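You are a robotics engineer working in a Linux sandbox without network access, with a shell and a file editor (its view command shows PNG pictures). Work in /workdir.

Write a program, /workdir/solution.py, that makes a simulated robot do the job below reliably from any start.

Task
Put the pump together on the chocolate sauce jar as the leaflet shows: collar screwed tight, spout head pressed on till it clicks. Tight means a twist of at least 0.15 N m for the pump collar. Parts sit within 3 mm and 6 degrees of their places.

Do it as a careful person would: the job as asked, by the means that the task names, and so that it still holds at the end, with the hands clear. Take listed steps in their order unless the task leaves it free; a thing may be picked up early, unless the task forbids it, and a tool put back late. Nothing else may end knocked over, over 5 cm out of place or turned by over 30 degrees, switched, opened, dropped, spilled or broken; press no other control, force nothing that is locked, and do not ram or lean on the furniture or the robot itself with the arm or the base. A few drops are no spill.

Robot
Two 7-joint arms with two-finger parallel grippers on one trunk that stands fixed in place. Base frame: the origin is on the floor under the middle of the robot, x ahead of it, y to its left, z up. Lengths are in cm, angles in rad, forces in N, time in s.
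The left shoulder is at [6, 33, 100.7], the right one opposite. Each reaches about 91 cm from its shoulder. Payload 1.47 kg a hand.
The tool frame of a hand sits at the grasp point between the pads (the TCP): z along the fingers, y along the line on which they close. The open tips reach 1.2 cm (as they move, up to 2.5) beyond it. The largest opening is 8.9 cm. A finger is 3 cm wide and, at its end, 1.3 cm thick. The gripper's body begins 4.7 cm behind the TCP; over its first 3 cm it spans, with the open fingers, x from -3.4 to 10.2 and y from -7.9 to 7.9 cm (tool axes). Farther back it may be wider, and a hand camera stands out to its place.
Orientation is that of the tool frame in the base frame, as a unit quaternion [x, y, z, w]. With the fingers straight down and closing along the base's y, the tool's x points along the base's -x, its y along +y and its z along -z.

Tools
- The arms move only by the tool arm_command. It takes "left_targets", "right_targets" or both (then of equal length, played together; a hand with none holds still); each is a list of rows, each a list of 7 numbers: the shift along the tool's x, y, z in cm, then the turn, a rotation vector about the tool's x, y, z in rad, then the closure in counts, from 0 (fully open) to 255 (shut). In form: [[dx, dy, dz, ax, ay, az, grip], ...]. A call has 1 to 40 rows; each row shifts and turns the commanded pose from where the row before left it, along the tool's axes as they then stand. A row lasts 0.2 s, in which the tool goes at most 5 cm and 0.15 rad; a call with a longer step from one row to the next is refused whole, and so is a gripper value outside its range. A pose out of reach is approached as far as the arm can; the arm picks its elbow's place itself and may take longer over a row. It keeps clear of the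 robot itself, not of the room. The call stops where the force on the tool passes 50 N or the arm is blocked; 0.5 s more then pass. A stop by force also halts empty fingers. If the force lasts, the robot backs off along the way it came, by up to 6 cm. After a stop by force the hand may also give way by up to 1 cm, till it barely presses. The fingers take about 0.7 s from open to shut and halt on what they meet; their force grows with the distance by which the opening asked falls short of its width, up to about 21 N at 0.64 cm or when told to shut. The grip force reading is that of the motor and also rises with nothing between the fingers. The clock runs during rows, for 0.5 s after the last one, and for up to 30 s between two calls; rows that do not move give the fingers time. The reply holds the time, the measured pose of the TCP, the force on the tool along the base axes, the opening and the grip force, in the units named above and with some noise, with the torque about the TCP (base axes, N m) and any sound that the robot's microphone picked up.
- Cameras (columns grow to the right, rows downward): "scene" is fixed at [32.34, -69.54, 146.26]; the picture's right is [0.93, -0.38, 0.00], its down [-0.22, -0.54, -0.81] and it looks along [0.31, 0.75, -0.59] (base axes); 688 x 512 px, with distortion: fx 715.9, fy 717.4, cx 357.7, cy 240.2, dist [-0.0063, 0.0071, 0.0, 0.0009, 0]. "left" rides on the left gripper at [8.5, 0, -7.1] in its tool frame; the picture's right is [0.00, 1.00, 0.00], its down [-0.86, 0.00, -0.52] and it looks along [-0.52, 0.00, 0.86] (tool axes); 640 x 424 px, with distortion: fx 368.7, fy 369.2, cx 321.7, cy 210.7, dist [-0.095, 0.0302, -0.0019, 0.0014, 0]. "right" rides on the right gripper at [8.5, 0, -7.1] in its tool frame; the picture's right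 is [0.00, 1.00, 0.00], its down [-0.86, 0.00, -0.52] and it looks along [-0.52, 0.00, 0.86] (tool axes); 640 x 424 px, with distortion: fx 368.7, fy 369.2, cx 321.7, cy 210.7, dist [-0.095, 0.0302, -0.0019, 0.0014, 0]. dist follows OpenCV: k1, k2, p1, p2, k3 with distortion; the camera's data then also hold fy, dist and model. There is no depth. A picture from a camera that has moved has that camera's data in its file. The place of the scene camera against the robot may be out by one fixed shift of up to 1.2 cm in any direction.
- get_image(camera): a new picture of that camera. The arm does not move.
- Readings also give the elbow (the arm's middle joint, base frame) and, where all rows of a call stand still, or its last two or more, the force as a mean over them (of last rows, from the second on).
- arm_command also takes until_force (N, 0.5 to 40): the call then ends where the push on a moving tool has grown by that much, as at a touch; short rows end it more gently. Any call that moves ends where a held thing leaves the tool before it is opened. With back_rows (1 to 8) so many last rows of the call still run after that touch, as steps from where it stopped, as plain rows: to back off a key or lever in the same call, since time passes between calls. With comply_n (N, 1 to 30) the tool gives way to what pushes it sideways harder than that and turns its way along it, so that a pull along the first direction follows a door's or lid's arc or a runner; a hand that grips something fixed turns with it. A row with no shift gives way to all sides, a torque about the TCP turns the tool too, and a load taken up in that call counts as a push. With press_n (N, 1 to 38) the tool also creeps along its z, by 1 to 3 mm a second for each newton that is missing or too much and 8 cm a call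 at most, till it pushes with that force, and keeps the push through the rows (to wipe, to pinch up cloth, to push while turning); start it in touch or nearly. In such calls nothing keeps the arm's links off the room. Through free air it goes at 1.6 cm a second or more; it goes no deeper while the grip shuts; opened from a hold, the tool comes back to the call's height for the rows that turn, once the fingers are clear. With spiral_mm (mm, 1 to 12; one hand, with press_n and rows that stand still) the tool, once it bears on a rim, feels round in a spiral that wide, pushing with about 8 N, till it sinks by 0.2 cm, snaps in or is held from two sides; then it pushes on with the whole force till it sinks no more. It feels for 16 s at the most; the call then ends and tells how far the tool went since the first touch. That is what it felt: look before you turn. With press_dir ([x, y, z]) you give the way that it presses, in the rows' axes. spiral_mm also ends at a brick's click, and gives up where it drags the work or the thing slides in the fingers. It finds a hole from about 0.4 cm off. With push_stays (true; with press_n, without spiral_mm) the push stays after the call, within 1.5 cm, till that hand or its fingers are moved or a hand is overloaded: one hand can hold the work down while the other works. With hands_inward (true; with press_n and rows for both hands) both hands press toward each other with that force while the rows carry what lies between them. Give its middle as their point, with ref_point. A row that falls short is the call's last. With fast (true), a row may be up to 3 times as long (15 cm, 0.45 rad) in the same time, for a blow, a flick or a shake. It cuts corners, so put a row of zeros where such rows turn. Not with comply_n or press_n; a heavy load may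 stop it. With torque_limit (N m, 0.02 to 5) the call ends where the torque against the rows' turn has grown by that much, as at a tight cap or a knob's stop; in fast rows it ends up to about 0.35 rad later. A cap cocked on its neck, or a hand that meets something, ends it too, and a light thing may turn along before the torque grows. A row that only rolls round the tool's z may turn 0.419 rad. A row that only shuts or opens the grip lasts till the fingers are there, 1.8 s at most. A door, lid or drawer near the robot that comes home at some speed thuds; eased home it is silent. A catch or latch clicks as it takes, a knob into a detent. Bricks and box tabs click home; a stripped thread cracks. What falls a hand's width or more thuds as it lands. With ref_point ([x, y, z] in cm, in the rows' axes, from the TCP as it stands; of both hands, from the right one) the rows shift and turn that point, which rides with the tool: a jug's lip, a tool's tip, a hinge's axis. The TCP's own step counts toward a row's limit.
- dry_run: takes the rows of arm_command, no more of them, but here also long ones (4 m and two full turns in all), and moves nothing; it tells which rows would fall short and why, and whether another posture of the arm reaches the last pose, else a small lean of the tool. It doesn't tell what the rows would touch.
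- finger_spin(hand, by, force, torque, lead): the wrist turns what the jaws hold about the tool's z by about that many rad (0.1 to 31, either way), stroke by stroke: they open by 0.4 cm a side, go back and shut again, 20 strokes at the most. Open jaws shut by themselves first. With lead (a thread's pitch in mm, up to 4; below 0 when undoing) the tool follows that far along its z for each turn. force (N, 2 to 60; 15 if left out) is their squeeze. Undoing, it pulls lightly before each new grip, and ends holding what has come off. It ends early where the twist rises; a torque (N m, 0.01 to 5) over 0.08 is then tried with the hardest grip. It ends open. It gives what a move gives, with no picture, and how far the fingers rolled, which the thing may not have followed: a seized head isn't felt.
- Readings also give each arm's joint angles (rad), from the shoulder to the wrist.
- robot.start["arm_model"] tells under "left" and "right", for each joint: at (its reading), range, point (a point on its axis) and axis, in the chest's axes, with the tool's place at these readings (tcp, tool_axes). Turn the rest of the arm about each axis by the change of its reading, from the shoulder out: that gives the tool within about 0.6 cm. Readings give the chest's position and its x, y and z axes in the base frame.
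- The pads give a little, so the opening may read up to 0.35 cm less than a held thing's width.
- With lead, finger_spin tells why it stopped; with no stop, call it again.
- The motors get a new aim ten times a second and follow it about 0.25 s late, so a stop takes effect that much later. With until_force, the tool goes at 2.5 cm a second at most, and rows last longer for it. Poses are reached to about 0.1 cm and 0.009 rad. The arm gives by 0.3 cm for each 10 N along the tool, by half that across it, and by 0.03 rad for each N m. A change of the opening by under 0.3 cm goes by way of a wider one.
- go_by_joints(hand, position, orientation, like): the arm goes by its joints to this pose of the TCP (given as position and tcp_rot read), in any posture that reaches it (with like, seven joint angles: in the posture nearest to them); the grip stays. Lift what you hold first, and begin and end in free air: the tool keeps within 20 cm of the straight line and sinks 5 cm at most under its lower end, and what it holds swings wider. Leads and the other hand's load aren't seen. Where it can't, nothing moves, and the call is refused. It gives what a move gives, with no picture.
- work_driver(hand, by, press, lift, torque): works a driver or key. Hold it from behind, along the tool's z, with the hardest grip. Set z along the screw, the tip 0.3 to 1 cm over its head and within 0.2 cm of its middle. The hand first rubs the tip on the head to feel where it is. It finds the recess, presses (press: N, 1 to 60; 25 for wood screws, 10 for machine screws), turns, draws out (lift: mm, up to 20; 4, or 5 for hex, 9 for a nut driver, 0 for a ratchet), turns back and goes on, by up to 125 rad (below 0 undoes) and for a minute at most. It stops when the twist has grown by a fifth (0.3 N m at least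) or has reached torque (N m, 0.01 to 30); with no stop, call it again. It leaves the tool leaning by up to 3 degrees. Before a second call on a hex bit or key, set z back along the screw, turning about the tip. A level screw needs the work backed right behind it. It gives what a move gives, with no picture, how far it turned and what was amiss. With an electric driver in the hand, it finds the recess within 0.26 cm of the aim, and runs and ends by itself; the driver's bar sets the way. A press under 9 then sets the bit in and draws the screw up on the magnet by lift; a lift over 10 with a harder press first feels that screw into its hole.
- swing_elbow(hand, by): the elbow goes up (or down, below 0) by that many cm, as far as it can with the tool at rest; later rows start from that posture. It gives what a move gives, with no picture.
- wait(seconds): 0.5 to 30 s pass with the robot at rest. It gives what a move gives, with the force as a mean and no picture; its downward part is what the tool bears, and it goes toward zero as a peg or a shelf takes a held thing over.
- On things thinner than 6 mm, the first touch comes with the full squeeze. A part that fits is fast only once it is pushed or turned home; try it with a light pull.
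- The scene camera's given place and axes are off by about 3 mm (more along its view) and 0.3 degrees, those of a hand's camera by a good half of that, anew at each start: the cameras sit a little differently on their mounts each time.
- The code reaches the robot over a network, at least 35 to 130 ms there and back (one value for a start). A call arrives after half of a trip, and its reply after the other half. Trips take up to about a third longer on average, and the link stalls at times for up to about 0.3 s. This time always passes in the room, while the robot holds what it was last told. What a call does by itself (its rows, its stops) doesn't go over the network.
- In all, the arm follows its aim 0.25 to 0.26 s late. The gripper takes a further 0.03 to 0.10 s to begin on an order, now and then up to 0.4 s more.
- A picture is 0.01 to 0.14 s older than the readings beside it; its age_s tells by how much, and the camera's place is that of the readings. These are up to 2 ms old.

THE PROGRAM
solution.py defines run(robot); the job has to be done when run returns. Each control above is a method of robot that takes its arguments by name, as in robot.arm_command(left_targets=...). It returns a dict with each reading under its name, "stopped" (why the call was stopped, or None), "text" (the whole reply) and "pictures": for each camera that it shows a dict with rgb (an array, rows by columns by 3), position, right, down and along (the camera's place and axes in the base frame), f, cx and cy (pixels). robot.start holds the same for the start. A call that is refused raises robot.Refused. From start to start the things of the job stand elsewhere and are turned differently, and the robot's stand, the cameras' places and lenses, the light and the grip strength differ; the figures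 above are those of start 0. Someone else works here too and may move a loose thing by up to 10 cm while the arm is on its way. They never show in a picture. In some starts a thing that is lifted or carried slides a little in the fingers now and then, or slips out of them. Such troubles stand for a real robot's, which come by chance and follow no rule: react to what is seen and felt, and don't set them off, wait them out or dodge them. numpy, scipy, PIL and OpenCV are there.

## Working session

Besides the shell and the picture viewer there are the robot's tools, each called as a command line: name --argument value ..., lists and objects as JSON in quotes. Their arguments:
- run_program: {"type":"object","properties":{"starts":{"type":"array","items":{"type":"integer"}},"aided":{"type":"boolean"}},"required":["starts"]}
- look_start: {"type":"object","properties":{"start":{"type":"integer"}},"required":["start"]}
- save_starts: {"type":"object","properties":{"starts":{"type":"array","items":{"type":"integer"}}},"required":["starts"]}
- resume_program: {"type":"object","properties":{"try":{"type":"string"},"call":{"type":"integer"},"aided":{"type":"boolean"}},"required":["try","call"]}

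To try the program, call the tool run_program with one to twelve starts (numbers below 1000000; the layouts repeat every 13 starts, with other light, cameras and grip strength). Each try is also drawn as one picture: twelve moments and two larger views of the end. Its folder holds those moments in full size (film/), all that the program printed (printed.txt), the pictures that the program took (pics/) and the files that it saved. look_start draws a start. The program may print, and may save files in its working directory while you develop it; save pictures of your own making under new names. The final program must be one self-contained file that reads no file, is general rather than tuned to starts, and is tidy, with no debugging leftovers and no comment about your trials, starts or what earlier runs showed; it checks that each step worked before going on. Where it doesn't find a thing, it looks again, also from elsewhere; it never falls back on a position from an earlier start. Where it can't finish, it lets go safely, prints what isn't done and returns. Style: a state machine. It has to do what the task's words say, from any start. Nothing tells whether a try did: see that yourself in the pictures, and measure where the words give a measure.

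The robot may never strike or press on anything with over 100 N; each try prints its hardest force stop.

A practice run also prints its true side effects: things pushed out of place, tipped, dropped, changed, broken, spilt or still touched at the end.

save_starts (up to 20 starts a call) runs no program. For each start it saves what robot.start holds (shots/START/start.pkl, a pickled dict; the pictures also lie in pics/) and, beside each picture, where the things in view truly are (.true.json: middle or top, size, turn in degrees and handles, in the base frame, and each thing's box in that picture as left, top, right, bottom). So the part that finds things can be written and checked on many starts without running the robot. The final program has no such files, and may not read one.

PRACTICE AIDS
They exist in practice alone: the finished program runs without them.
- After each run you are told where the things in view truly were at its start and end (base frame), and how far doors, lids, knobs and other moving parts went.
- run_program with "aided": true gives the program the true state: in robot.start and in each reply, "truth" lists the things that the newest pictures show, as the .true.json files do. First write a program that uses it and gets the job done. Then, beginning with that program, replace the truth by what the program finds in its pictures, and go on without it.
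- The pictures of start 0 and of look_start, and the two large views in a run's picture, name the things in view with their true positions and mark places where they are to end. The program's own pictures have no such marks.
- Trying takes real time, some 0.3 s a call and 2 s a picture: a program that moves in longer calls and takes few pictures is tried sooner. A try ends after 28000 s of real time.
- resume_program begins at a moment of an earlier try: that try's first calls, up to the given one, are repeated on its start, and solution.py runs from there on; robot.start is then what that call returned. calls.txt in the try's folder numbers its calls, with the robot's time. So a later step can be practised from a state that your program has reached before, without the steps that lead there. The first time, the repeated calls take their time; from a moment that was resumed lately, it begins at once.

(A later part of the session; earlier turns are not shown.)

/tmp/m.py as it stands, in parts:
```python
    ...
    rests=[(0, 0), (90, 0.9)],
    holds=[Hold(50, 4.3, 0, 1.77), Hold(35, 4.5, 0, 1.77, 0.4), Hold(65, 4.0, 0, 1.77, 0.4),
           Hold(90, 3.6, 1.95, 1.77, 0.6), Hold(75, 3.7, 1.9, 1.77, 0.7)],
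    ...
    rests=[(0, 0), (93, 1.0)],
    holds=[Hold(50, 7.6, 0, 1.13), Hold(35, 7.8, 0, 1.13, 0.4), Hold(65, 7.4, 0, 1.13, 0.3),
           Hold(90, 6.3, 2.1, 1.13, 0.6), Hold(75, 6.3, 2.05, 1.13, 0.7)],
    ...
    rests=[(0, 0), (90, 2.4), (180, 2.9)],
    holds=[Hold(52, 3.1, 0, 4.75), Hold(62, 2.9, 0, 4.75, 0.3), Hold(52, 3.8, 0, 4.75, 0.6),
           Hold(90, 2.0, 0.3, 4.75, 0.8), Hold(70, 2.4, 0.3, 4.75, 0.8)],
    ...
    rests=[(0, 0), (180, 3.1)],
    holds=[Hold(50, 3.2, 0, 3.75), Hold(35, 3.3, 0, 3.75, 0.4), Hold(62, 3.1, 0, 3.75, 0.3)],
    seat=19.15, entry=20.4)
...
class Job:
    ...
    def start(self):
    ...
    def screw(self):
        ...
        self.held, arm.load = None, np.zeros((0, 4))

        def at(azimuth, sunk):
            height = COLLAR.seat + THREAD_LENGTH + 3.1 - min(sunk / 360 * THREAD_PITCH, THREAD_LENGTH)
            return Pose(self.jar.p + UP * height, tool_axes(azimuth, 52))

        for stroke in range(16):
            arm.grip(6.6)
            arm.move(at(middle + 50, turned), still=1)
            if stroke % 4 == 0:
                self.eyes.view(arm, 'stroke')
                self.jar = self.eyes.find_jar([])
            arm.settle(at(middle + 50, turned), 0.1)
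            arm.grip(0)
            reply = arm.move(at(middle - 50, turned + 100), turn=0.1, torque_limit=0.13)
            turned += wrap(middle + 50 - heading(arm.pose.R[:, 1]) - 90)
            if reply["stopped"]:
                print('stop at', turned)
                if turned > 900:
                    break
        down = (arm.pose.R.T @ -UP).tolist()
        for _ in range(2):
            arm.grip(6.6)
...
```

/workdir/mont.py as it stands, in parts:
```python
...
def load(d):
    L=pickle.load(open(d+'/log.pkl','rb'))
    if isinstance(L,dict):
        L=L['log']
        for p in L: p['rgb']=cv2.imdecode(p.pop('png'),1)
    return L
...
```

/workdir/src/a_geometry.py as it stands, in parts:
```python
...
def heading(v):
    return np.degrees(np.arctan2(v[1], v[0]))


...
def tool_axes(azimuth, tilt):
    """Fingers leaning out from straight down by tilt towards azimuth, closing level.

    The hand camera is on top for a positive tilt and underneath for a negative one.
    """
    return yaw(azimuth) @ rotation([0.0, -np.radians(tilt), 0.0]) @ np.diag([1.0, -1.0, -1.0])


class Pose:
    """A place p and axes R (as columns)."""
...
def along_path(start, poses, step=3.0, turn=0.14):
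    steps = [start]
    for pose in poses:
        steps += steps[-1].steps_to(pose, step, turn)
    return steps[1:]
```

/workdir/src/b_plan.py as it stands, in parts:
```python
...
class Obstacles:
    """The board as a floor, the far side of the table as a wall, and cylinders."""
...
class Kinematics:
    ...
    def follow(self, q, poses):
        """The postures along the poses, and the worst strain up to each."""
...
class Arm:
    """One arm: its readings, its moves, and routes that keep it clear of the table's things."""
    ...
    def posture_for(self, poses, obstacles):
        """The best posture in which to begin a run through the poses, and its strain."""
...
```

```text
   !! short right [-33.9  -57.36  65.24] [[-3.05  1.88  0.02  0.81 -1.63 -1.66  1.5 ]]
   !! short right [-33.91 -57.36  65.24] [[-3.05  2.06  0.06  0.41 -1.64 -1.66  1.63]]
   !! short right [-33.91 -57.36  65.24] [[-3.05  1.88  0.04  0.81 -1.64 -1.66  1.38]]
   !! short right [-32.15 -59.85  69.1 ] [[-3.05  1.82  0.05  0.95 -1.72 -1.66  1.26]]
   !! short right [-29.68 -58.37  69.64] [[-3.05  1.78  0.06  1.07 -1.82 -1.66  1.16]]
   !! short right [-27.2  -56.89  70.17] [[-3.05  1.74  0.06  1.17 -1.91 -1.66  1.06]]
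   !! short right [-24.72 -55.4   70.7 ] [[-3.05  1.71  0.06  1.26 -2.   -1.66  0.96]]
   !! short right [-22.24 -53.92  71.24] [[-3.05  1.68  0.04  1.35 -2.08 -1.66  0.87]]
   !! short right [-19.76 -52.43  71.77] [[-3.05  1.66  0.02  1.43 -2.15 -1.66  0.77]]
   !! short right [-17.28 -50.95  72.3 ] [[-3.05  1.63  0.    1.51 -2.23 -1.66  0.67]]
   !! short right [-14.8  -49.47  72.84] [[-3.05  1.61 -0.02  1.58 -2.3  -1.66  0.58]]
   !! short right [-12.32 -47.98  73.37] [[-3.05  1.58 -0.05  1.66 -2.37 -1.66  0.48]]
   !! short right [ -9.84 -46.5   73.9 ] [[-3.05  1.56 -0.08  1.73 -2.44 -1.66  0.39]]
   !! short right [ -7.36 -45.01  74.44] [[-3.05  1.54 -0.11  1.81 -2.5  -1.66  0.3 ]]
   !! short right [ -4.88 -43.53  74.97] [[-3.05  1.52 -0.13  1.88 -2.56 -1.66  0.22]]
   !! short right [ 22.39 -27.2   80.84] [[-2.89  1.46 -0.19  2.62 -3.05 -0.69 -0.16]]
   !! short right [ 24.87 -25.72  81.38] [[-2.85  1.49 -0.18  2.68 -3.05 -0.56 -0.18]]
   !! short right [ 42.23 -15.33  85.11] [[-2.45  2.06  0.34  2.84 -2.73  0.57 -0.17]]
   !! short right [ 44.71 -13.84  85.64] [[-2.25  2.06  0.58  2.8  -2.63  0.68 -0.08]]
   !! short right [ 47.19 -12.36  86.18] [[-1.88  2.06  0.94  2.7  -2.55  0.68  0.11]]
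   !! short right [ 49.66 -10.87  86.71] [[-1.58  2.06  1.19  2.57 -2.47  0.64  0.24]]
   !! short right [52.14 -9.39 87.24] [[-1.41  2.06  1.32  2.47 -2.33  0.65  0.2 ]]
grasp right 0.0 tilt=50, height=3.2, depth=0, width=3.75, cost=0.0) 140 5.95
STATE end calls 370 clock 379.0 cpu 20
STATE ========== 5
grasp right 0.35 tilt=90, height=9.4, depth=1.4, width=2.8, cost=0.0) 0 5.0
grasp left 0.0 tilt=50, height=4.3, depth=0, width=1.77, cost=0.0) 30 3.97
grasp left 0.05 tilt=50, height=7.6, depth=0, width=1.13, cost=0.0) 0 3.33
grasp right 0.0 tilt=52, height=3.1, depth=0, width=4.75, cost=0.0) 40 6.95
   !! short right [69.5  -4.   91.16] [[ 0.2   1.32 -0.31  0.37 -1.95 -1.24  1.71]]
< truncated lines 188-248 >
...tilt=50, height=7.6, depth=0, width=1.13, cost=0.0) 0 3.33
grasp left 0.26 tilt=52, height=3.1, depth=0, width=4.75, cost=0.0) 10 6.95
   !! short left [69.5  16.   90.76] [[-0.74  0.78  0.9   1.93 -1.37 -0.06  0.52]]
   !! short left [69.5  16.   90.66] [[-0.6   0.67  0.8   1.82 -2.07  0.01  1.48]]
   !! short left [69.5  16.   90.46] [[-0.74  0.79  0.9   1.92 -1.41 -0.06  0.56]]
   !! short left [69.5  16.   90.45] [[-0.63  0.7   0.83  1.82 -2.05  0.01  1.42]]
grasp right 0.1 tilt=50, height=3.2, depth=0, width=3.75, cost=0.0) 0 5.95
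STATE end calls 349 clock 356.4 cpu 26
STATE ========== 7
grasp left 0.1 tilt=90, height=9.4, depth=1.4, width=2.8, cost=0.0) 0 5.0
grasp left 0.0 tilt=50, height=4.3, depth=0, width=1.77, cost=0.0) 20 3.97
grasp left 0.0 tilt=50, height=7.6, depth=0, width=1.13, cost=0.0) 0 3.33
grasp right 0.12 tilt=52, height=3.1, depth=0, width=4.75, cost=0.0) 0 6.95
grasp left 0.08 tilt=50, height=3.2, depth=0, width=3.75, cost=0.0) 160 5.95
STATE end calls 348 clock 353.4 cpu 26
STATE ========== 8
grasp right 0.64 tilt=90, height=12.0, depth=1.3, width=3.55, cost=0.5) 0 5.75
grasp left 0.0 tilt=50, height=4.3, depth=0, width=1.77, cost=0.0) 0 3.97
grasp left 0.0 tilt=50, height=7.6, depth=0, width=1.13, cost=0.0) 0 3.33
grasp right 0.05 tilt=52, height=3.1, depth=0, width=4.75, cost=0.0) 60 6.95
grasp right 0.0 tilt=50, height=3.2, depth=0, width=3.75, cost=0.0) 10 5.95
STATE end calls 351 clock 357.7 cpu 25
STATE ========== 9
grasp left 0.02 tilt=90, height=9.4, depth=1.4, width=2.8, cost=0.0) 0 5.0
grasp left 0.4 tilt=50, height=4.3, depth=0, width=1.77, cost=0.0) 260 3.97
grasp left 0.05 tilt=50, height=7.6, depth=0, width=1.13, cost=0.0) 0 3.33
grasp right 0.0 tilt=52, height=3.1, depth=0, width=4.75, cost=0.0) 50 6.95
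   !! short right [69.5  -4.   90.99] [[ 0.15  0.7   0.05  1.49 -1.9  -0.44  1.51]]
   !! short right [69.5  -4.   90.99] [[ 0.19  1.32 -0.28  0.37 -1.97 -1.24  1.7 ]]
   !! short right [69.5  -4.   90.99] [[ 0.27  1.15 -0.39  0.77 -1.81 -1.19  1.48]]
   !! short right [69.5  -4.   90.99] [[ 0.22  1.34 -0.49  0.37 -1.76 -1.28  1.69]]
   !! short right [69.5  -4.   90.99] [[ 0.31  1.17 -0.54  0.77 -1.68 -1.25  1.47]]
   !! short right [69.5  -4.   90.99] [[ 0.23  1.35 -0.59  0.37 -1.66 -1.3   1.68]]
   !! short right [69.5  -4.   90.99] [[ 0.33  1.19 -0.6   0.77 -1.62 -1.27  1.47]]
   !! short right [69.5  -4.   90.99] [[ 0.23  1.35 -0.63  0.37 -1.62 -1.3   1.68]]
   !! short right [69.5  -4.   90.99] [[ 0.34  1.19 -0.62  0.77 -1.59 -1.28  1.47]]
   !! short right [69.5  -4.   90.91] [[ 0.23  1.35 -0.57  0.37 -1.68 -1.29  1.68]]
   !! short right [69.5  -4.   90.91] [[ 0.33  1.18 -0.58  0.77 -1.63 -1.27  1.47]]
   !! short right [69.5  -4.   90.91] [[ 0.23  1.35 -0.62  0.37 -1.63 -1.3   1.68]]
   !! short right [69.5  -4.   90.91] [[ 0.34  1.19 -0.62  0.77 -1.6  -1.28  1.47]]
   !! short right [69.5  -4.   90.91] [[ 0.23  1.36 -0.64  0.37 -1.61 -1.3   1.68]]
   !! short right [69.5  -4.   90.91] [[ 0.34  1.2  -0.63  0.77 -1.58 -1.29  1.47]]
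   !! short right [69.5  -4.   90.83] [[ 0.23  1.35 -0.58  0.37 -1.67 -1.29  1.68]]
   !! short right [69.5  -4.   90.83] [[ 0.33  1.19 -0.59  0.77 -1.62 -1.27  1.47]]
   !! short right [69.5  -4.   90.83] [[ 0.23  1.36 -0.62  0.37 -1.63 -1.3   1.68]]
   !! short right [69.5  -4.   90.83] [[ 0.34  1.19 -0.62  0.77 -1.59 -1.28  1.47]]
   !! short right [69.5  -4.   90.83] [[ 0.23  1.36 -0.64  0.37 -1.61 -1.3   1.68]]
   !! short right [69.5  -4.   90.83] [[ 0.34  1.2  -0.63  0.77 -1.58 -1.28  1.47]]
   !! short right [69.5  -4.   90.74] [[ 0.23  1.35 -0.58  0.37 -1.67 -1.29  1.68]]
   !! short right [69.5  -4.   90.74] [[ 0.33  1.19 -0.59  0.77 -1.62 -1.27  1.47]]
   !! short right [69.5  -4.   90.74] [[ 0.23  1.36 -0.62  0.37 -1.63 -1.3   1.68]]
   !! short right [69.5  -4.   90.74] [[ 0.34  1.2  -0.62  0.77 -1.59 -1.28  1.46]]
   !! short right [69.5  -4.   90.74] [[ 0.23  1.36 -0.64  0.37 -1.61 -1.3   1.68]]
   !! short right [69.5  -4.   90.74] [[ 0.34  1.2  -0.63  0.77 -1.58 -1.28  1.46]]
   !! short right [69.5  -4.   90.66] [[ 0.23  1.35 -0.57  0.37 -1.67 -1.29  1.68]]
   !! short right [69.5  -4.   90.66] [[ 0.33  1.19 -0.59  0.77 -1.62 -1.27  1.46]]
   !! short right [69.5  -4.   90.66] [[ 0.23  1.36 -0.62  0.37 -1.63 -1.3   1.68]]
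   !! short right [69.5  -4.   90.66] [[ 0.34  1.2  -0.62  0.77 -1.6  -1.28  1.46]]
   !! short right [69.5  -4.   90.66] [[ 0.23  1.36 -0.64  0.37 -1.61 -1.3   1.68]]
   !! short right [69.5  -4.   90.66] [[ 0.34  1.2  -0.63  0.77 -1.58 -1.28  1.46]]
   !! short right [69.5  -4.   90.58] [[ 0.23  1.35 -0.57  0.37 -1.67 -1.29  1.68]]
   !! short right [69.5  -4.   90.58] [[ 0.33  1.19 -0.59  0.77 -1.62 -1.26  1.46]]
   !! short right [69.5  -4.   90.58] [[ 0.23  1.36 -0.62  0.37 -1.63 -1.3   1.68]]
   !! short right [69.5  -4.   90.58] [[ 0.34  1.2  -0.62  0.77 -1.6  -1.28  1.46]]
   !! short right [69.5  -4.   90.58] [[ 0.23  1.36 -0.64  0.37 -1.61 -1.3   1.68]]
   !! short right [69.5  -4.   90.58] [[ 0.34  1.2  -0.63  0.77 -1.58 -1.28  1.46]]
   !! short right [69.5  -4.   90.49] [[ 0.23  1.36 -0.57  0.37 -1.68 -1.29  1.68]]
   !! short right [69.5  -4.   90.49] [[ 0.33  1.19 -0.58  0.77 -1.63 -1.26  1.46]]
   !! short right [69.5  -4.   90.49] [[ 0.23  1.36 -0.62  0.37 -1.63 -1.3   1.68]]
   !! short right [69.5  -4.   90.49] [[ 0.34  1.2  -0.62  0.77 -1.6  -1.28  1.46]]
   !! short right [69.5  -4.   90.49] [[ 0.23  1.36 -0.64  0.37 -1.61 -1.3   1.68]]
   !! short right [69.5  -4.   90.49] [[ 0.34  1.2  -0.63  0.77 -1.58 -1.28  1.46]]
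grasp right 0.0 tilt=50, height=3.2, depth=0, width=3.75, cost=0.0) 0 5.95
STATE end calls 388 clock 384.5 cpu 23
STATE ========== 10
grasp left 1.05 tilt=90, height=9.4, depth=1.4, width=2.8, cost=0.0) 0 5.0
grasp left 0.0 tilt=50, height=4.3, depth=0, width=1.77, cost=0.0) 280 3.97
grasp left 0.05 tilt=50, height=7.6, depth=0, width=1.13, cost=0.0) 0 3.33
grasp right 0.0 tilt=52, height=3.1, depth=0, width=4.75, cost=0.0) 40 6.95
   !! short right [69.5  -4.   90.99] [[ 0.17  0.7   0.02  1.5  -1.82 -0.46  1.45]]
   !! short right [69.5  -4.   90.99] [[ 0.2   1.32 -0.32  0.38 -1.93 -1.24  1.7 ]]
   !! short right [69.5  -4.   90.99] [[ 0.28  1.15 -0.43  0.78 -1.77 -1.2   1.48]]
   !! short right [69.5  -4.   90.99] [[ 0.22  1.34 -0.52  0.38 -1.73 -1.28  1.68]]
   !! short right [69.5  -4.   90.99] [[ 0.32  1.17 -0.56  0.78 -1.65 -1.26  1.47]]
   !! short right [69.5  -4.   90.99] [[ 0.23  1.35 -0.6   0.38 -1.64 -1.3   1.68]]
   !! short right [69.5  -4.   90.99] [[ 0.34  1.18 -0.61  0.78 -1.6  -1.28  1.46]]
   !! short right [69.5  -4.   90.99] [[ 0.24  1.35 -0.64  0.38 -1.61 -1.3   1.68]]
   !! short right [69.5  -4.   90.99] [[ 0.35  1.19 -0.63  0.78 -1.58 -1.28  1.46]]
   !! short right [69.5  -4.   90.91] [[ 0.23  1.35 -0.58  0.38 -1.67 -1.29  1.68]]
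   !! short right [69.5  -4.   90.91] [[ 0.33  1.18 -0.6   0.78 -1.62 -1.27  1.46]]
   !! short right [69.5  -4.   90.91] [[ 0.24  1.35 -0.62  0.38 -1.62 -1.3   1.68]]
   !! short right [69.5  -4.   90.91] [[ 0.34  1.19 -0.63  0.78 -1.59 -1.28  1.46]]
   !! short right [69.5  -4.   90.91] [[ 0.24  1.35 -0.64  0.38 -1.6  -1.31  1.68]]
   !! short right [69.5  -4.   90.91] [[ 0.35  1.19 -0.64  0.78 -1.58 -1.29  1.46]]
   !! short right [69.5  -4.   90.83] [[ 0.23  1.35 -0.58  0.38 -1.66 -1.29  1.68]]
   !! short right [69.5  -4.   90.83] [[ 0.34  1.18 -0.6   0.78 -1.61 -1.27  1.46]]
   !! short right [69.5  -4.   90.83] [[ 0.24  1.35 -0.63  0.38 -1.62 -1.3   1.68]]
   !! short right [69.5  -4.   90.83] [[ 0.34  1.19 -0.63  0.78 -1.59 -1.28  1.46]]
   !! short right [69.5  -4.   90.83] [[ 0.24  1.35 -0.64  0.38 -1.6  -1.3   1.68]]
   !! short right [69.5  -4.   90.83] [[ 0.35  1.19 -0.64  0.78 -1.58 -1.29  1.46]]
   !! short right [69.5  -4.   90.74] [[ 0.23  1.35 -0.58  0.38 -1.66 -1.29  1.68]]
   !! short right [69.5  -4.   90.74] [[ 0.34  1.19 -0.6   0.78 -1.61 -1.27  1.46]]
   !! short right [69.5  -4.   90.74] [[ 0.24  1.35 -0.63  0.38 -1.62 -1.3   1.68]]
   !! short right [69.5  -4.   90.74] [[ 0.34  1.19 -0.63  0.78 -1.59 -1.28  1.46]]
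   !! short right [69.5  -4.   90.74] [[ 0.24  1.35 -0.64  0.38 -1.6  -1.3   1.68]]
   !! short right [69.5  -4.   90.74] [[ 0.35  1.19 -0.64  0.78 -1.58 -1.28  1.46]]
   !! short right [69.5  -4.   90.66] [[ 0.23  1.35 -0.58  0.38 -1.67 -1.29  1.68]]
   !! short right [69.5  -4.   90.66] [[ 0.33  1.19 -0.6   0.78 -1.62 -1.27  1.46]]
   !! short right [69.5  -4.   90.66] [[ 0.24  1.35 -0.62  0.38 -1.62 -1.3   1.67]]
   !! short right [69.5  -4.   90.66] [[ 0.34  1.19 -0.62  0.78 -1.59 -1.28  1.46]]
   !! short right [69.5  -4.   90.66] [[ 0.24  1.36 -0.64  0.38 -1.6  -1.3   1.67]]
   !! short right [69.5  -4.   90.66] [[ 0.35  1.2  -0.64  0.78 -1.58 -1.28  1.46]]
   !! short right [69.5  -4.   90.58] [[ 0.23  1.35 -0.58  0.38 -1.67 -1.29  1.67]]
   !! short right [69.5  -4.   90.58] [[ 0.33  1.19 -0.59  0.78 -1.62 -1.27  1.46]]
   !! short right [69.5  -4.   90.58] [[ 0.23  1.35 -0.62  0.38 -1.62 -1.3   1.67]]
   !! short right [69.5  -4.   90.58] [[ 0.34  1.19 -0.62  0.78 -1.59 -1.28  1.46]]
   !! short right [69.5  -4.   90.58] [[ 0.24  1.36 -0.64  0.38 -1.6  -1.3   1.67]]
   !! short right [69.5  -4.   90.58] [[ 0.35  1.2  -0.63  0.78 -1.58 -1.28  1.46]]
   !! short right [69.5  -4.   90.49] [[ 0.23  1.35 -0.58  0.38 -1.67 -1.29  1.67]]
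   !! short right [69.5  -4.   90.49] [[ 0.33  1.19 -0.59  0.78 -1.62 -1.26  1.46]]
   !! short right [69.5  -4.   90.49] [[ 0.23  1.36 -0.62  0.38 -1.62 -1.3   1.67]]
   !! short right [69.5  -4.   90.49] [[ 0.34  1.19 -0.62  0.78 -1.59 -1.28  1.46]]
   !! short right [69.5  -4.   90.49] [[ 0.24  1.36 -0.64  0.38 -1.6  -1.3   1.67]]
   !! short right [69.5  -4.   90.49] [[ 0.35  1.2  -0.63  0.78 -1.58 -1.28  1.46]]
grasp right 0.0 tilt=50, height=3.2, depth=0, width=3.75, cost=0.0) 0 5.95
STATE end calls 386 clock 385.6 cpu 25
STATE ========== 11
grasp right 0.81 tilt=70, height=12.0, depth=1.2, width=3.55, cost=0.5) 0 5.75
grasp left 0.0 tilt=50, height=4.3, depth=0, width=1.77, cost=0.0) 0 3.97
grasp left 0.05 tilt=50, height=7.6, depth=0, width=1.13, cost=0.0) 0 3.33
grasp right 0.0 tilt=52, height=3.1, depth=0, width=4.75, cost=0.0) 10 6.95
   !! short right [69.5  -4.   91.07] [[ 0.2   1.32 -0.33  0.38 -1.93 -1.24  1.7 ]]
   !! short right [69.5  -4.   91.07] [[ 0.28  1.15 -0.43  0.78 -1.78 -1.21  1.48]]
   !! short right [69.5  -4.   91.08] [[ 0.22  1.34 -0.52  0.38 -1.73 -1.28  1.68]]
   !! short right [69.5  -4.   91.08] [[ 0.32  1.17 -0.56  0.78 -1.66 -1.26  1.47]]
   !! short right [69.5  -4.   91.08] [[ 0.23  1.35 -0.6   0.38 -1.65 -1.3   1.68]]
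   !! short right [69.5  -4.   91.08] [[ 0.34  1.18 -0.61  0.78 -1.61 -1.28  1.47]]
   !! short right [69.5  -4.   91.08] [[ 0.24  1.35 -0.63  0.38 -1.61 -1.3   1.68]]
   !! short right [69.5  -4.   91.08] [[ 0.35  1.19 -0.63  0.78 -1.59 -1.28  1.47]]
   !! short right [69.5  -4.   90.99] [[ 0.23  1.35 -0.58  0.38 -1.67 -1.29  1.68]]
   !! short right [69.5  -4.   90.99] [[ 0.33  1.18 -0.59  0.78 -1.62 -1.27  1.47]]
   !! short right [69.5  -4.   90.99] [[ 0.23  1.35 -0.62  0.38 -1.62 -1.3   1.68]]
   !! short right [69.5  -4.   90.99] [[ 0.34  1.19 -0.62  0.78 -1.59 -1.28  1.46]]
   !! short right [69.5  -4.   90.99] [[ 0.24  1.35 -0.64  0.38 -1.6  -1.31  1.68]]
   !! short right [69.5  -4.   90.99] [[ 0.35  1.19 -0.64  0.78 -1.58 -1.29  1.46]]
   !! short right [69.5  -4.   90.91] [[ 0.23  1.35 -0.58  0.38 -1.66 -1.29  1.68]]
   !! short right [69.5  -4.   90.91] [[ 0.33  1.18 -0.6   0.78 -1.62 -1.27  1.46]]
   !! short right [69.5  -4.   90.91] [[ 0.23  1.35 -0.63  0.38 -1.62 -1.3   1.68]]
   !! short right [69.5  -4.   90.91] [[ 0.34  1.19 -0.63  0.78 -1.59 -1.28  1.46]]
   !! short right [69.5  -4.   90.91] [[ 0.24  1.35 -0.64  0.38 -1.6  -1.31  1.68]]
   !! short right [69.5  -4.   90.91] [[ 0.35  1.19 -0.64  0.78 -1.58 -1.29  1.46]]
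   !! short right [69.5  -4.   90.83] [[ 0.23  1.35 -0.58  0.38 -1.66 -1.29  1.68]]
   !! short right [69.5  -4.   90.83] [[ 0.33  1.19 -0.6   0.78 -1.62 -1.27  1.46]]
   !! short right [69.5  -4.   90.83] [[ 0.23  1.35 -0.63  0.38 -1.62 -1.3   1.68]]
   !! short right [69.5  -4.   90.83] [[ 0.34  1.19 -0.62  0.78 -1.59 -1.28  1.46]]
   !! short right [69.5  -4.   90.83] [[ 0.24  1.35 -0.64  0.38 -1.6  -1.3   1.68]]
   !! short right [69.5  -4.   90.83] [[ 0.35  1.19 -0.64  0.78 -1.58 -1.28  1.46]]
   !! short right [69.5  -4.   90.74] [[ 0.23  1.35 -0.58  0.38 -1.67 -1.29  1.68]]
   !! short right [69.5  -4.   90.74] [[ 0.33  1.19 -0.59  0.78 -1.62 -1.27  1.46]]
   !! short right [69.5  -4.   90.74] [[ 0.23  1.35 -0.62  0.38 -1.62 -1.3   1.68]]
   !! short right [69.5  -4.   90.74] [[ 0.34  1.19 -0.62  0.78 -1.59 -1.28  1.46]]
   !! short right [69.5  -4.   90.74] [[ 0.24  1.36 -0.64  0.38 -1.6  -1.3   1.68]]
   !! short right [69.5  -4.   90.74] [[ 0.35  1.2  -0.64  0.78 -1.58 -1.28  1.46]]
   !! short right [69.5  -4.   90.66] [[ 0.23  1.35 -0.58  0.38 -1.67 -1.29  1.68]]
   !! short right [69.5  -4.   90.66] [[ 0.33  1.19 -0.59  0.78 -1.62 -1.27  1.46]]
   !! short right [69.5  -4.   90.66] [[ 0.23  1.36 -0.62  0.38 -1.62 -1.3   1.68]]
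   !! short right [69.5  -4.   90.66] [[ 0.34  1.19 -0.62  0.78 -1.59 -1.28  1.46]]
   !! short right [69.5  -4.   90.66] [[ 0.24  1.36 -0.64  0.38 -1.6  -1.3   1.68]]
   !! short right [69.5  -4.   90.66] [[ 0.35  1.2  -0.63  0.78 -1.58 -1.28  1.46]]
   !! short right [69.5  -4.   90.58] [[ 0.23  1.35 -0.58  0.38 -1.67 -1.29  1.68]]
   !! short right [69.5  -4.   90.58] [[ 0.33  1.19 -0.59  0.78 -1.62 -1.27  1.46]]
   !! short right [69.5  -4.   90.58] [[ 0.23  1.36 -0.62  0.38 -1.62 -1.3   1.67]]
   !! short right [69.5  -4.   90.58] [[ 0.34  1.2  -0.62  0.78 -1.59 -1.28  1.46]]
   !! short right [69.5  -4.   90.58] [[ 0.24  1.36 -0.64  0.38 -1.6  -1.3   1.67]]
   !! short right [69.5  -4.   90.58] [[ 0.35  1.2  -0.63  0.78 -1.58 -1.28  1.46]]
   !! short right [69.5  -4.   90.49] [[ 0.23  1.35 -0.57  0.38 -1.67 -1.29  1.67]]
   !! short right [69.5  -4.   90.49] [[ 0.33  1.19 -0.59  0.78 -1.62 -1.26  1.46]]
   !! short right [69.5  -4.   90.49] [[ 0.23  1.36 -0.62  0.38 -1.62 -1.3   1.67]]
   !! short right [69.5  -4.   90.49] [[ 0.34  1.2  -0.62  0.78 -1.59 -1.28  1.46]]
   !! short right [69.5  -4.   90.49] [[ 0.24  1.36 -0.64  0.38 -1.6  -1.3   1.67]]
   !! short right [69.5  -4.   90.49] [[ 0.35  1.2  -0.63  0.78 -1.58 -1.28  1.46]]
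grasp right 0.0 tilt=50, height=3.2, depth=0, width=3.75, cost=0.0) 0 5.95
STATE end calls 377 clock 378.1 cpu 25
STATE ========== 12
grasp left 0.47 tilt=90, height=9.4, depth=1.4, width=2.8, cost=0.0) 0 5.0
grasp right 0.18 tilt=50, height=4.3, depth=0, width=1.77, cost=0.0) 0 3.97
grasp left 0.05 tilt=50, height=7.6, depth=0, width=1.13, cost=0.0) 0 3.33
grasp right 0.0 tilt=52, height=3.1, depth=0, width=4.75, cost=0.0) 40 6.95
grasp right 0.0 tilt=50, height=3.2, depth=0, width=3.75, cost=0.0) 0 5.95
STATE end calls 368 clock 363.9 cpu 27
```

```bash
cd /workdir && cat src/a_geometry.py src/b_plan.py > /tmp/t.py && cat >> /tmp/t.py <<'E'
import pickle
np.set_printoptions(precision=2,suppress=True,linewidth=200)
class R: start=pickle.load(open('/workdir/shots/0/start.pkl','rb'))
a=Arm(R,'right',dict(R.start)); obs=Obstacles(74.8,95,[]); m=a.model
for J in ([69.5,-4],[69.5,6],[74.5,6],[69.5,16],[79,10],[61,-8]):
  J=np.array([*J,91.]); f=heading(J-m.shoulder)
  for tilt in (42,52,62):
    out=[]
    for c in (-20,0,20):
        at=lambda az: Pose(J,tool_axes(f+c+az,tilt))
        q,s=a.posture_for([at(45),at(-45)],obs)
        if q is None: out.append('   none       '); continue
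        q=q[None]; path=along_path(at(45),[at(-45),at(45)],3,.1)
        for k in range(10):
            P,S=m.follow(q,path); q=P[-1]
            if not np.isfinite(S[-1,0]): break
        out.append('%.2f>%.2f(%d) q6 %.1f'%(s,S[-1,0],k,P[:,0,5].min()))
    print(J[:2],tilt,*out,sep=' | ')
E
OMP_NUM_THREADS=1 python3 /tmp/t.py
```

```text
[69.5 -4. ] | 42 | 0.00>0.53(9) q6 0.2 | 0.06>0.50(9) q6 0.2 | 0.21>0.45(9) q6 0.2
[69.5 -4. ] | 52 | 0.00>inf(4) q6 -0.3 | 0.24>inf(2) q6 -1.1 | 0.57>inf(2) q6 -1.4
[69.5 -4. ] | 62 | 0.40>1.25(9) q6 -0.0 | 0.66>inf(0) q6 -0.0 | 0.40>inf(8) q6 -1.5
[69.5  6. ] | 42 | 0.25>0.28(9) q6 0.4 | 0.04>0.33(9) q6 0.2 | 0.33>0.34(9) q6 0.2
[69.5  6. ] | 52 | 0.04>1.77(9) q6 -0.1 | 0.37>1.64(9) q6 -0.1 | 0.56>1.54(9) q6 -0.1
[69.5  6. ] | 62 | 0.50>inf(2) q6 -0.0 | 0.79>inf(1) q6 -0.5 | 0.21>inf(3) q6 -1.4
[74.5  6. ] | 42 |    none        | 0.08>0.30(9) q6 0.3 |    none       
[74.5  6. ] | 52 |    none        | 0.30>0.91(9) q6 0.1 |    none       
[74.5  6. ] | 62 |    none        | 0.89>inf(0) q6 -0.1 |    none       
[69.5 16. ] | 42 |    none        | 0.47>0.65(9) q6 0.4 |    none       
[69.5 16. ] | 52 |    none        | 0.27>0.72(9) q6 0.1 |    none       
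[69.5 16. ] | 62 |    none        | 0.89>inf(1) q6 -1.1 |    none       
[79. 10.] | 42 |    none        |    none        |    none       
[79. 10.] | 52 |    none        |    none        |    none       
[79. 10.] | 62 |    none        | 1.99>2.00(9) q6 -0.0 |    none       
[61. -8.] | 42 | 0.00>1.77(9) q6 -0.1 | 0.07>1.58(9) q6 -0.0 | 0.23>1.52(9) q6 -0.0
[61. -8.] | 52 | 0.13>inf(6) q6 -0.1 | 0.19>inf(1) q6 -0.0 | 0.60>inf(1) q6 -0.2
[61. -8.] | 62 | 0.26>1.20(9) q6 0.2 | 0.18>inf(2) q6 -1.1 | 0.29>inf(3) q6 -1.2
```

```bash
cd /workdir && sed -i 's/Hold(50, 4.3, 0, 1.77), Hold(35, 4.5, 0, 1.77, 0.4), Hold(65, 4.0/Hold(45, 4.4, 0, 1.77), Hold(32, 4.5, 0, 1.77, 0.4), Hold(60, 4.1/; s/Hold(50, 7.6, 0, 1.13), Hold(35, 7.8, 0, 1.13, 0.4), Hold(65, 7.4/Hold(45, 7.6, 0, 1.13), Hold(32, 7.8, 0, 1.13, 0.4), Hold(60, 7.4/; s/Hold(52, 3.1, 0, 4.75), Hold(62, 2.9, 0, 4.75, 0.3), Hold(52, 3.8/Hold(44, 3.2, 0, 4.75), Hold(58, 3.0, 0, 4.75, 0.3), Hold(44, 4.1/; s/Hold(50, 3.2, 0, 3.75), Hold(35, 3.3, 0, 3.75, 0.4), Hold(62, 3.1/Hold(45, 3.3, 0, 3.75), Hold(32, 3.3, 0, 3.75, 0.4), Hold(60, 3.1/' src/c_parts.py && sed -i 's/tool_axes(azimuth, 52))/tool_axes(azimuth, 43))/; s/THREAD_LENGTH + 3.1 -/THREAD_LENGTH + 3.25 -/; s/middle + 50/middle + 45/g; s/middle - 50, turned + 100/middle - 45, turned + 90/' src/e_job.py && cat > build.sh <<'E'
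cd /workdir
if [ "$1" = truth ]; then cat src/a_geometry.py src/b_plan.py src/c_parts.py truth_eyes.py src/e_job.py dev.py > solution.py
elif [ "$1" = final ]; then cat src/a_geometry.py src/b_plan.py src/c_parts.py src/d_vision.py src/e_job.py > solution.py
else cat src/a_geometry.py src/b_plan.py src/c_parts.py src/d_vision.py src/e_job.py dev.py > solution.py; fi
E
sh build.sh truth; cat solution.py mock.py > /tmp/m.py; (OMP_NUM_THREADS=1 python3 /tmp/m.py 0 1 2 3 4 5 6 > /tmp/o1.txt 2>&1 & OMP_NUM_THREADS=1 python3 /tmp/m.py 7 8 9 10 11 12 > /tmp/o2.txt 2>&1; wait); cat /tmp/o1.txt /tmp/o2.txt | grep -E "=====|stuck|short|Error|SURVEY|line" | cut -c1-22 | uniq -c | head -40
```

```text
      1 STATE ========== 0
      1 STATE ========== 1
      1 STATE ========== 2
      1 STATE ========== 3
      1 STATE ========== 4
      1 STATE ========== 5
      1 STATE ========== 6
      1 STATE ========== 7
      1 STATE ========== 8
      1 STATE ========== 9
      1 STATE ========== 10
      1 STATE ========== 11
      1 STATE ========== 12
```

run_program --starts '[1,2,3,4,5,6,7,8,9,10,11,12]' --aided true

```text
start 1: the program ran to its end; ended at 0 s after 1 calls; force stops 0; side effects: none; picture: runs/022_start1/film.png
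truly, at the start (base frame, cm): pump barrel middle [69.2, 30.6, 76.3], turned -115.0 degrees; pump spring middle [68.4, 19.3, 76.8], turned -32.0 degrees; pump plunger middle [67.5, 15.0, 79.0], turned -90.0 degrees; pump collar middle [61.6, 12.2, 76.2], turned -50.0 degrees; spout head middle [65.7, -25.6, 76.3], turned -11.0 degrees
truly, at the end (base frame, cm): pump barrel middle [69.2, 30.6, 76.3], turned -115.0 degrees; pump spring middle [68.4, 19.3, 76.8], turned -32.0 degrees; pump plunger middle [67.5, 15.0, 79.0], turned -90.0 degrees; pump collar middle [61.6, 12.2, 76.2], turned -50.0 degrees; spout head middle [65.7, -25.6, 76.3], turned -11.0 degrees
CRASH

start 2: the program ran to its end; ended at 0 s after 1 calls; force stops 0; side effects: none; picture: runs/022_start2/film.png
truly, at the start (base frame, cm): pump barrel middle [62.0, 26.6, 76.3], turned -122.0 degrees; pump spring middle [61.0, 19.5, 76.8], turned 99.0 degrees; pump plunger middle [67.5, 20.0, 79.0], turned -90.0 degrees; pump collar middle [71.9, -19.2, 76.2], turned -12.0 degrees; spout head middle [62.1, 5.5, 76.3], turned 110.0 degrees; chocolate sauce jar middle [74.5, 6.0, 81.7], turned -90.0 degrees
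truly, at the end (base frame, cm): pump barrel middle [62.0, 26.6, 76.3], turned -122.0 degrees; pump spring middle [61.0, 19.5, 76.8], turned 99.0 degrees; pump plunger middle [67.5, 20.0, 79.0], turned -90.0 degrees; pump collar middle [71.9, -19.2, 76.2], turned -12.0 degrees; spout head middle [62.1, 5.5, 76.3], turned 110.0 degrees; chocolate sauce jar middle [74.5, 6.0, 81.7], turned -90.0 degrees
CRASH

start 3: the program ran to its end; ended at 0 s after 1 calls; force stops 0; side effects: none; picture: runs/022_start3/film.png
truly, at the start (base frame, cm): pump barrel middle [67.8, 27.6, 76.3], turned 44.0 degrees; pump spring middle [55.1, 10.4, 76.8], turned 111.0 degrees; pump plunger middle [62.5, 15.0, 79.0], turned -90.0 degrees; pump collar middle [56.9, -2.2, 76.2], turned 125.0 degrees; spout head middle [63.0, -25.1, 76.3], turned -132.0 degrees; chocolate sauce jar middle [69.5, 1.0, 81.7], turned -90.0 degrees
truly, at the end (base frame, cm): pump barrel middle [67.8, 27.6, 76.3], turned 44.0 degrees; pump spring middle [55.1, 10.4, 76.8], turned 111.0 degrees; pump plunger middle [62.5, 15.0, 79.0], turned -90.0 degrees; pump collar middle [56.9, -2.2, 76.2], turned 125.0 degrees; spout head middle [63.0, -25.1, 76.3], turned -132.0 degrees; chocolate sauce jar middle [69.5, 1.0, 81.7], turned -90.0 degrees
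CRASH

start 4: the program ran to its end; ended at 0 s after 1 calls; force stops 0; side effects: none; picture: runs/022_start4/film.png
truly, at the start (base frame, cm): pump barrel middle [57.0, -4.8, 76.3], turned -168.0 degrees; pump spring middle [74.1, 10.5, 76.8], turned 99.0 degrees; pump plunger middle [62.5, 15.0, 79.0], turned -90.0 degrees; pump collar middle [68.7, -18.8, 76.2], turned 135.0 degrees; spout head middle [71.7, -30.8, 76.3], turned -92.0 degrees; chocolate sauce jar middle [69.5, 1.0, 81.7], turned -90.0 degrees
truly, at the end (base frame, cm): pump barrel middle [57.0, -4.8, 76.3], turned -168.0 degrees; pump spring middle [74.1, 10.5, 76.8], turned 99.0 degrees; pump plunger middle [62.5, 15.0, 79.0], turned -90.0 degrees; pump collar middle [68.7, -18.8, 76.2], turned 135.0 degrees; spout head middle [71.7, -30.8, 76.3], turned -92.0 degrees; chocolate sauce jar middle [69.5, 1.0, 81.7], turned -90.0 degrees
CRASH

start 5: the program ran to its end; ended at 0 s after 1 calls; force stops 0; side effects: none; picture: runs/022_start5/film.png
truly, at the start (base frame, cm): pump barrel middle [57.0, -8.5, 76.2], turned -75.0 degrees; pump spring middle [59.0, 26.9, 76.8], turned -86.0 degrees; pump plunger middle [62.5, 10.0, 79.0], turned -90.0 degrees; pump collar middle [66.7, -25.4, 76.2], turned -136.0 degrees; spout head middle [55.8, -23.2, 76.3], turned -177.0 degrees; chocolate sauce jar middle [69.5, -4.0, 81.7], turned -90.0 degrees
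truly, at the end (base frame, cm): pump barrel middle [57.0, -8.5, 76.2], turned -75.0 degrees; pump spring middle [59.0, 26.9, 76.8], turned -86.0 degrees; pump plunger middle [62.5, 10.0, 79.0], turned -90.0 degrees; pump collar middle [66.7, -25.4, 76.2], turned -136.0 degrees; spout head middle [55.8, -23.2, 76.3], turned -177.0 degrees; chocolate sauce jar middle [69.5, -4.0, 81.7], turned -90.0 degrees
CRASH

start 6: the program ran to its end; ended at 0 s after 1 calls; force stops 0; side effects: none; picture: runs/022_start6/film.png
truly, at the start (base frame, cm): pump barrel middle [63.3, 46.8, 76.3], turned -58.0 degrees; pump spring middle [74.8, 36.9, 76.8], turned -3.0 degrees; pump plunger middle [62.5, 30.0, 79.0], turned -90.0 degrees; pump collar middle [77.8, 1.4, 76.2], turned 52.0 degrees; spout head middle [69.8, -7.9, 76.3], turned 90.0 degrees
truly, at the end (base frame, cm): pump barrel middle [63.3, 46.8, 76.3], turned -58.0 degrees; pump spring middle [74.8, 36.9, 76.8], turned -3.0 degrees; pump plunger middle [62.5, 30.0, 79.0], turned -90.0 degrees; pump collar middle [77.8, 1.4, 76.2], turned 52.0 degrees; spout head middle [69.8, -7.9, 76.3], turned 90.0 degrees
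CRASH

start 7: the program ran to its end; ended at 0 s after 1 calls; force stops 0; side effects: none; picture: runs/022_start7/film.png
truly, at the start (base frame, cm): pump barrel middle [68.3, 34.4, 76.3], turned 148.0 degrees; pump spring middle [58.2, 18.8, 76.8], turned 135.0 degrees; pump plunger middle [62.5, 25.0, 79.0], turned -90.0 degrees; pump collar middle [81.3, -7.3, 76.2], turned -165.0 degrees; spout head middle [56.0, 8.8, 76.3], turned -92.0 degrees
truly, at the end (base frame, cm): pump barrel middle [68.3, 34.4, 76.3], turned 148.0 degrees; pump spring middle [58.2, 18.8, 76.8], turned 135.0 degrees; pump plunger middle [62.5, 25.0, 79.0], turned -90.0 degrees; pump collar middle [81.3, -7.3, 76.2], turned -165.0 degrees; spout head middle [56.0, 8.8, 76.3], turned -92.0 degrees
CRASH

start 8: the program ran to its end; ended at 0 s after 1 calls; force stops 0; side effects: none; picture: runs/022_start8/film.png
truly, at the start (base frame, cm): pump barrel middle [63.7, -1.2, 76.3], turned -151.0 degrees; pump spring middle [61.6, 15.1, 76.8], turned 160.0 degrees; pump plunger middle [67.5, 15.0, 79.0], turned -90.0 degrees; pump collar middle [73.0, -9.8, 76.2], turned 88.0 degrees; spout head middle [63.7, -12.3, 76.3], turned 102.0 degrees
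truly, at the end (base frame, cm): pump barrel middle [63.7, -1.2, 76.3], turned -151.0 degrees; pump spring middle [61.6, 15.1, 76.8], turned 160.0 degrees; pump plunger middle [67.5, 15.0, 79.0], turned -90.0 degrees; pump collar middle [73.0, -9.8, 76.2], turned 88.0 degrees; spout head middle [63.7, -12.3, 76.3], turned 102.0 degrees
CRASH

start 9: the program ran to its end; ended at 0 s after 1 calls; force stops 0; side effects: none; picture: runs/022_start9/film.png
truly, at the start (base frame, cm): pump barrel middle [69.9, 27.0, 76.3], turned 122.0 degrees; pump spring middle [70.3, 7.5, 76.8], turned 18.0 degrees; pump plunger middle [62.5, 10.0, 79.0], turned -90.0 degrees; pump collar middle [55.1, -12.0, 76.2], turned 46.0 degrees; spout head middle [71.0, -19.3, 76.3], turned 175.0 degrees; chocolate sauce jar middle [69.5, -4.0, 81.7], turned -90.0 degrees
truly, at the end (base frame, cm): pump barrel middle [69.9, 27.0, 76.3], turned 122.0 degrees; pump spring middle [70.3, 7.5, 76.8], turned 18.0 degrees; pump plunger middle [62.5, 10.0, 79.0], turned -90.0 degrees; pump collar middle [55.1, -12.0, 76.2], turned 46.0 degrees; spout head middle [71.0, -19.3, 76.3], turned 175.0 degrees; chocolate sauce jar middle [69.5, -4.0, 81.7], turned -90.0 degrees
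CRASH

start 10: the program ran to its end; ended at 13 s after 11 calls; force stops 0; side effects: none; picture: runs/022_start10/film.png
truly, at the start (base frame, cm): pump barrel middle [73.6, 21.2, 76.3], turned -123.0 degrees; pump spring middle [60.7, 15.0, 76.8], turned -13.0 degrees; pump plunger middle [62.5, 10.0, 79.0], turned -90.0 degrees; pump collar middle [59.0, -19.0, 76.2], turned 139.0 degrees; spout head middle [69.2, -34.0, 76.3], turned 96.0 degrees
truly, at the end (base frame, cm): pump barrel middle [73.6, 21.2, 76.3], turned -123.0 degrees; pump spring middle [60.7, 15.0, 76.8], turned -13.0 degrees; pump plunger middle [62.5, 10.0, 79.0], turned -90.0 degrees; pump collar middle [59.0, -19.0, 76.2], turned 139.0 degrees; spout head middle [69.2, -34.0, 76.3], turned 96.0 degrees; chocolate sauce jar middle [69.5, -4.0, 81.7], turned -90.0 degrees
CRASH

start 11: the program ran to its end; ended at 0 s after 1 calls; force stops 0; side effects: none; picture: runs/022_start11/film.png
truly, at the start (base frame, cm): pump barrel middle [57.4, -3.8, 76.3], turned -180.0 degrees; pump spring middle [67.2, 25.9, 76.8], turned -35.0 degrees; pump plunger middle [62.5, 10.0, 79.0], turned -90.0 degrees; pump collar middle [73.3, -19.0, 76.2], turned -118.0 degrees; spout head middle [56.2, -21.4, 76.3], turned 51.0 degrees; chocolate sauce jar middle [69.5, -4.0, 81.7], turned -90.0 degrees
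truly, at the end (base frame, cm): pump barrel middle [57.4, -3.8, 76.3], turned -180.0 degrees; pump spring middle [67.2, 25.9, 76.8], turned -35.0 degrees; pump plunger middle [62.5, 10.0, 79.0], turned -90.0 degrees; pump collar middle [73.3, -19.0, 76.2], turned -118.0 degrees; spout head middle [56.2, -21.4, 76.3], turned 51.0 degrees; chocolate sauce jar middle [69.5, -4.0, 81.7], turned -90.0 degrees
CRASH

start 12: the program ran to its end; ended at 0 s after 1 calls; force stops 0; side effects: none; picture: runs/022_start12/film.png
truly, at the start (base frame, cm): pump barrel middle [61.6, 3.3, 76.2], turned -80.0 degrees; pump spring middle [64.5, -4.6, 76.8], turned -178.0 degrees; pump plunger middle [67.5, 10.0, 79.0], turned -90.0 degrees; pump collar middle [71.1, -15.1, 76.2], turned -109.0 degrees; spout head middle [75.0, -25.8, 76.3], turned 105.0 degrees
truly, at the end (base frame, cm): pump barrel middle [61.6, 3.3, 76.2], turned -80.0 degrees; pump spring middle [64.5, -4.6, 76.8], turned -178.0 degrees; pump plunger middle [67.5, 10.0, 79.0], turned -90.0 degrees; pump collar middle [71.1, -15.1, 76.2], turned -109.0 degrees; spout head middle [75.0, -25.8, 76.3], turned 105.0 degrees
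CRASH
```

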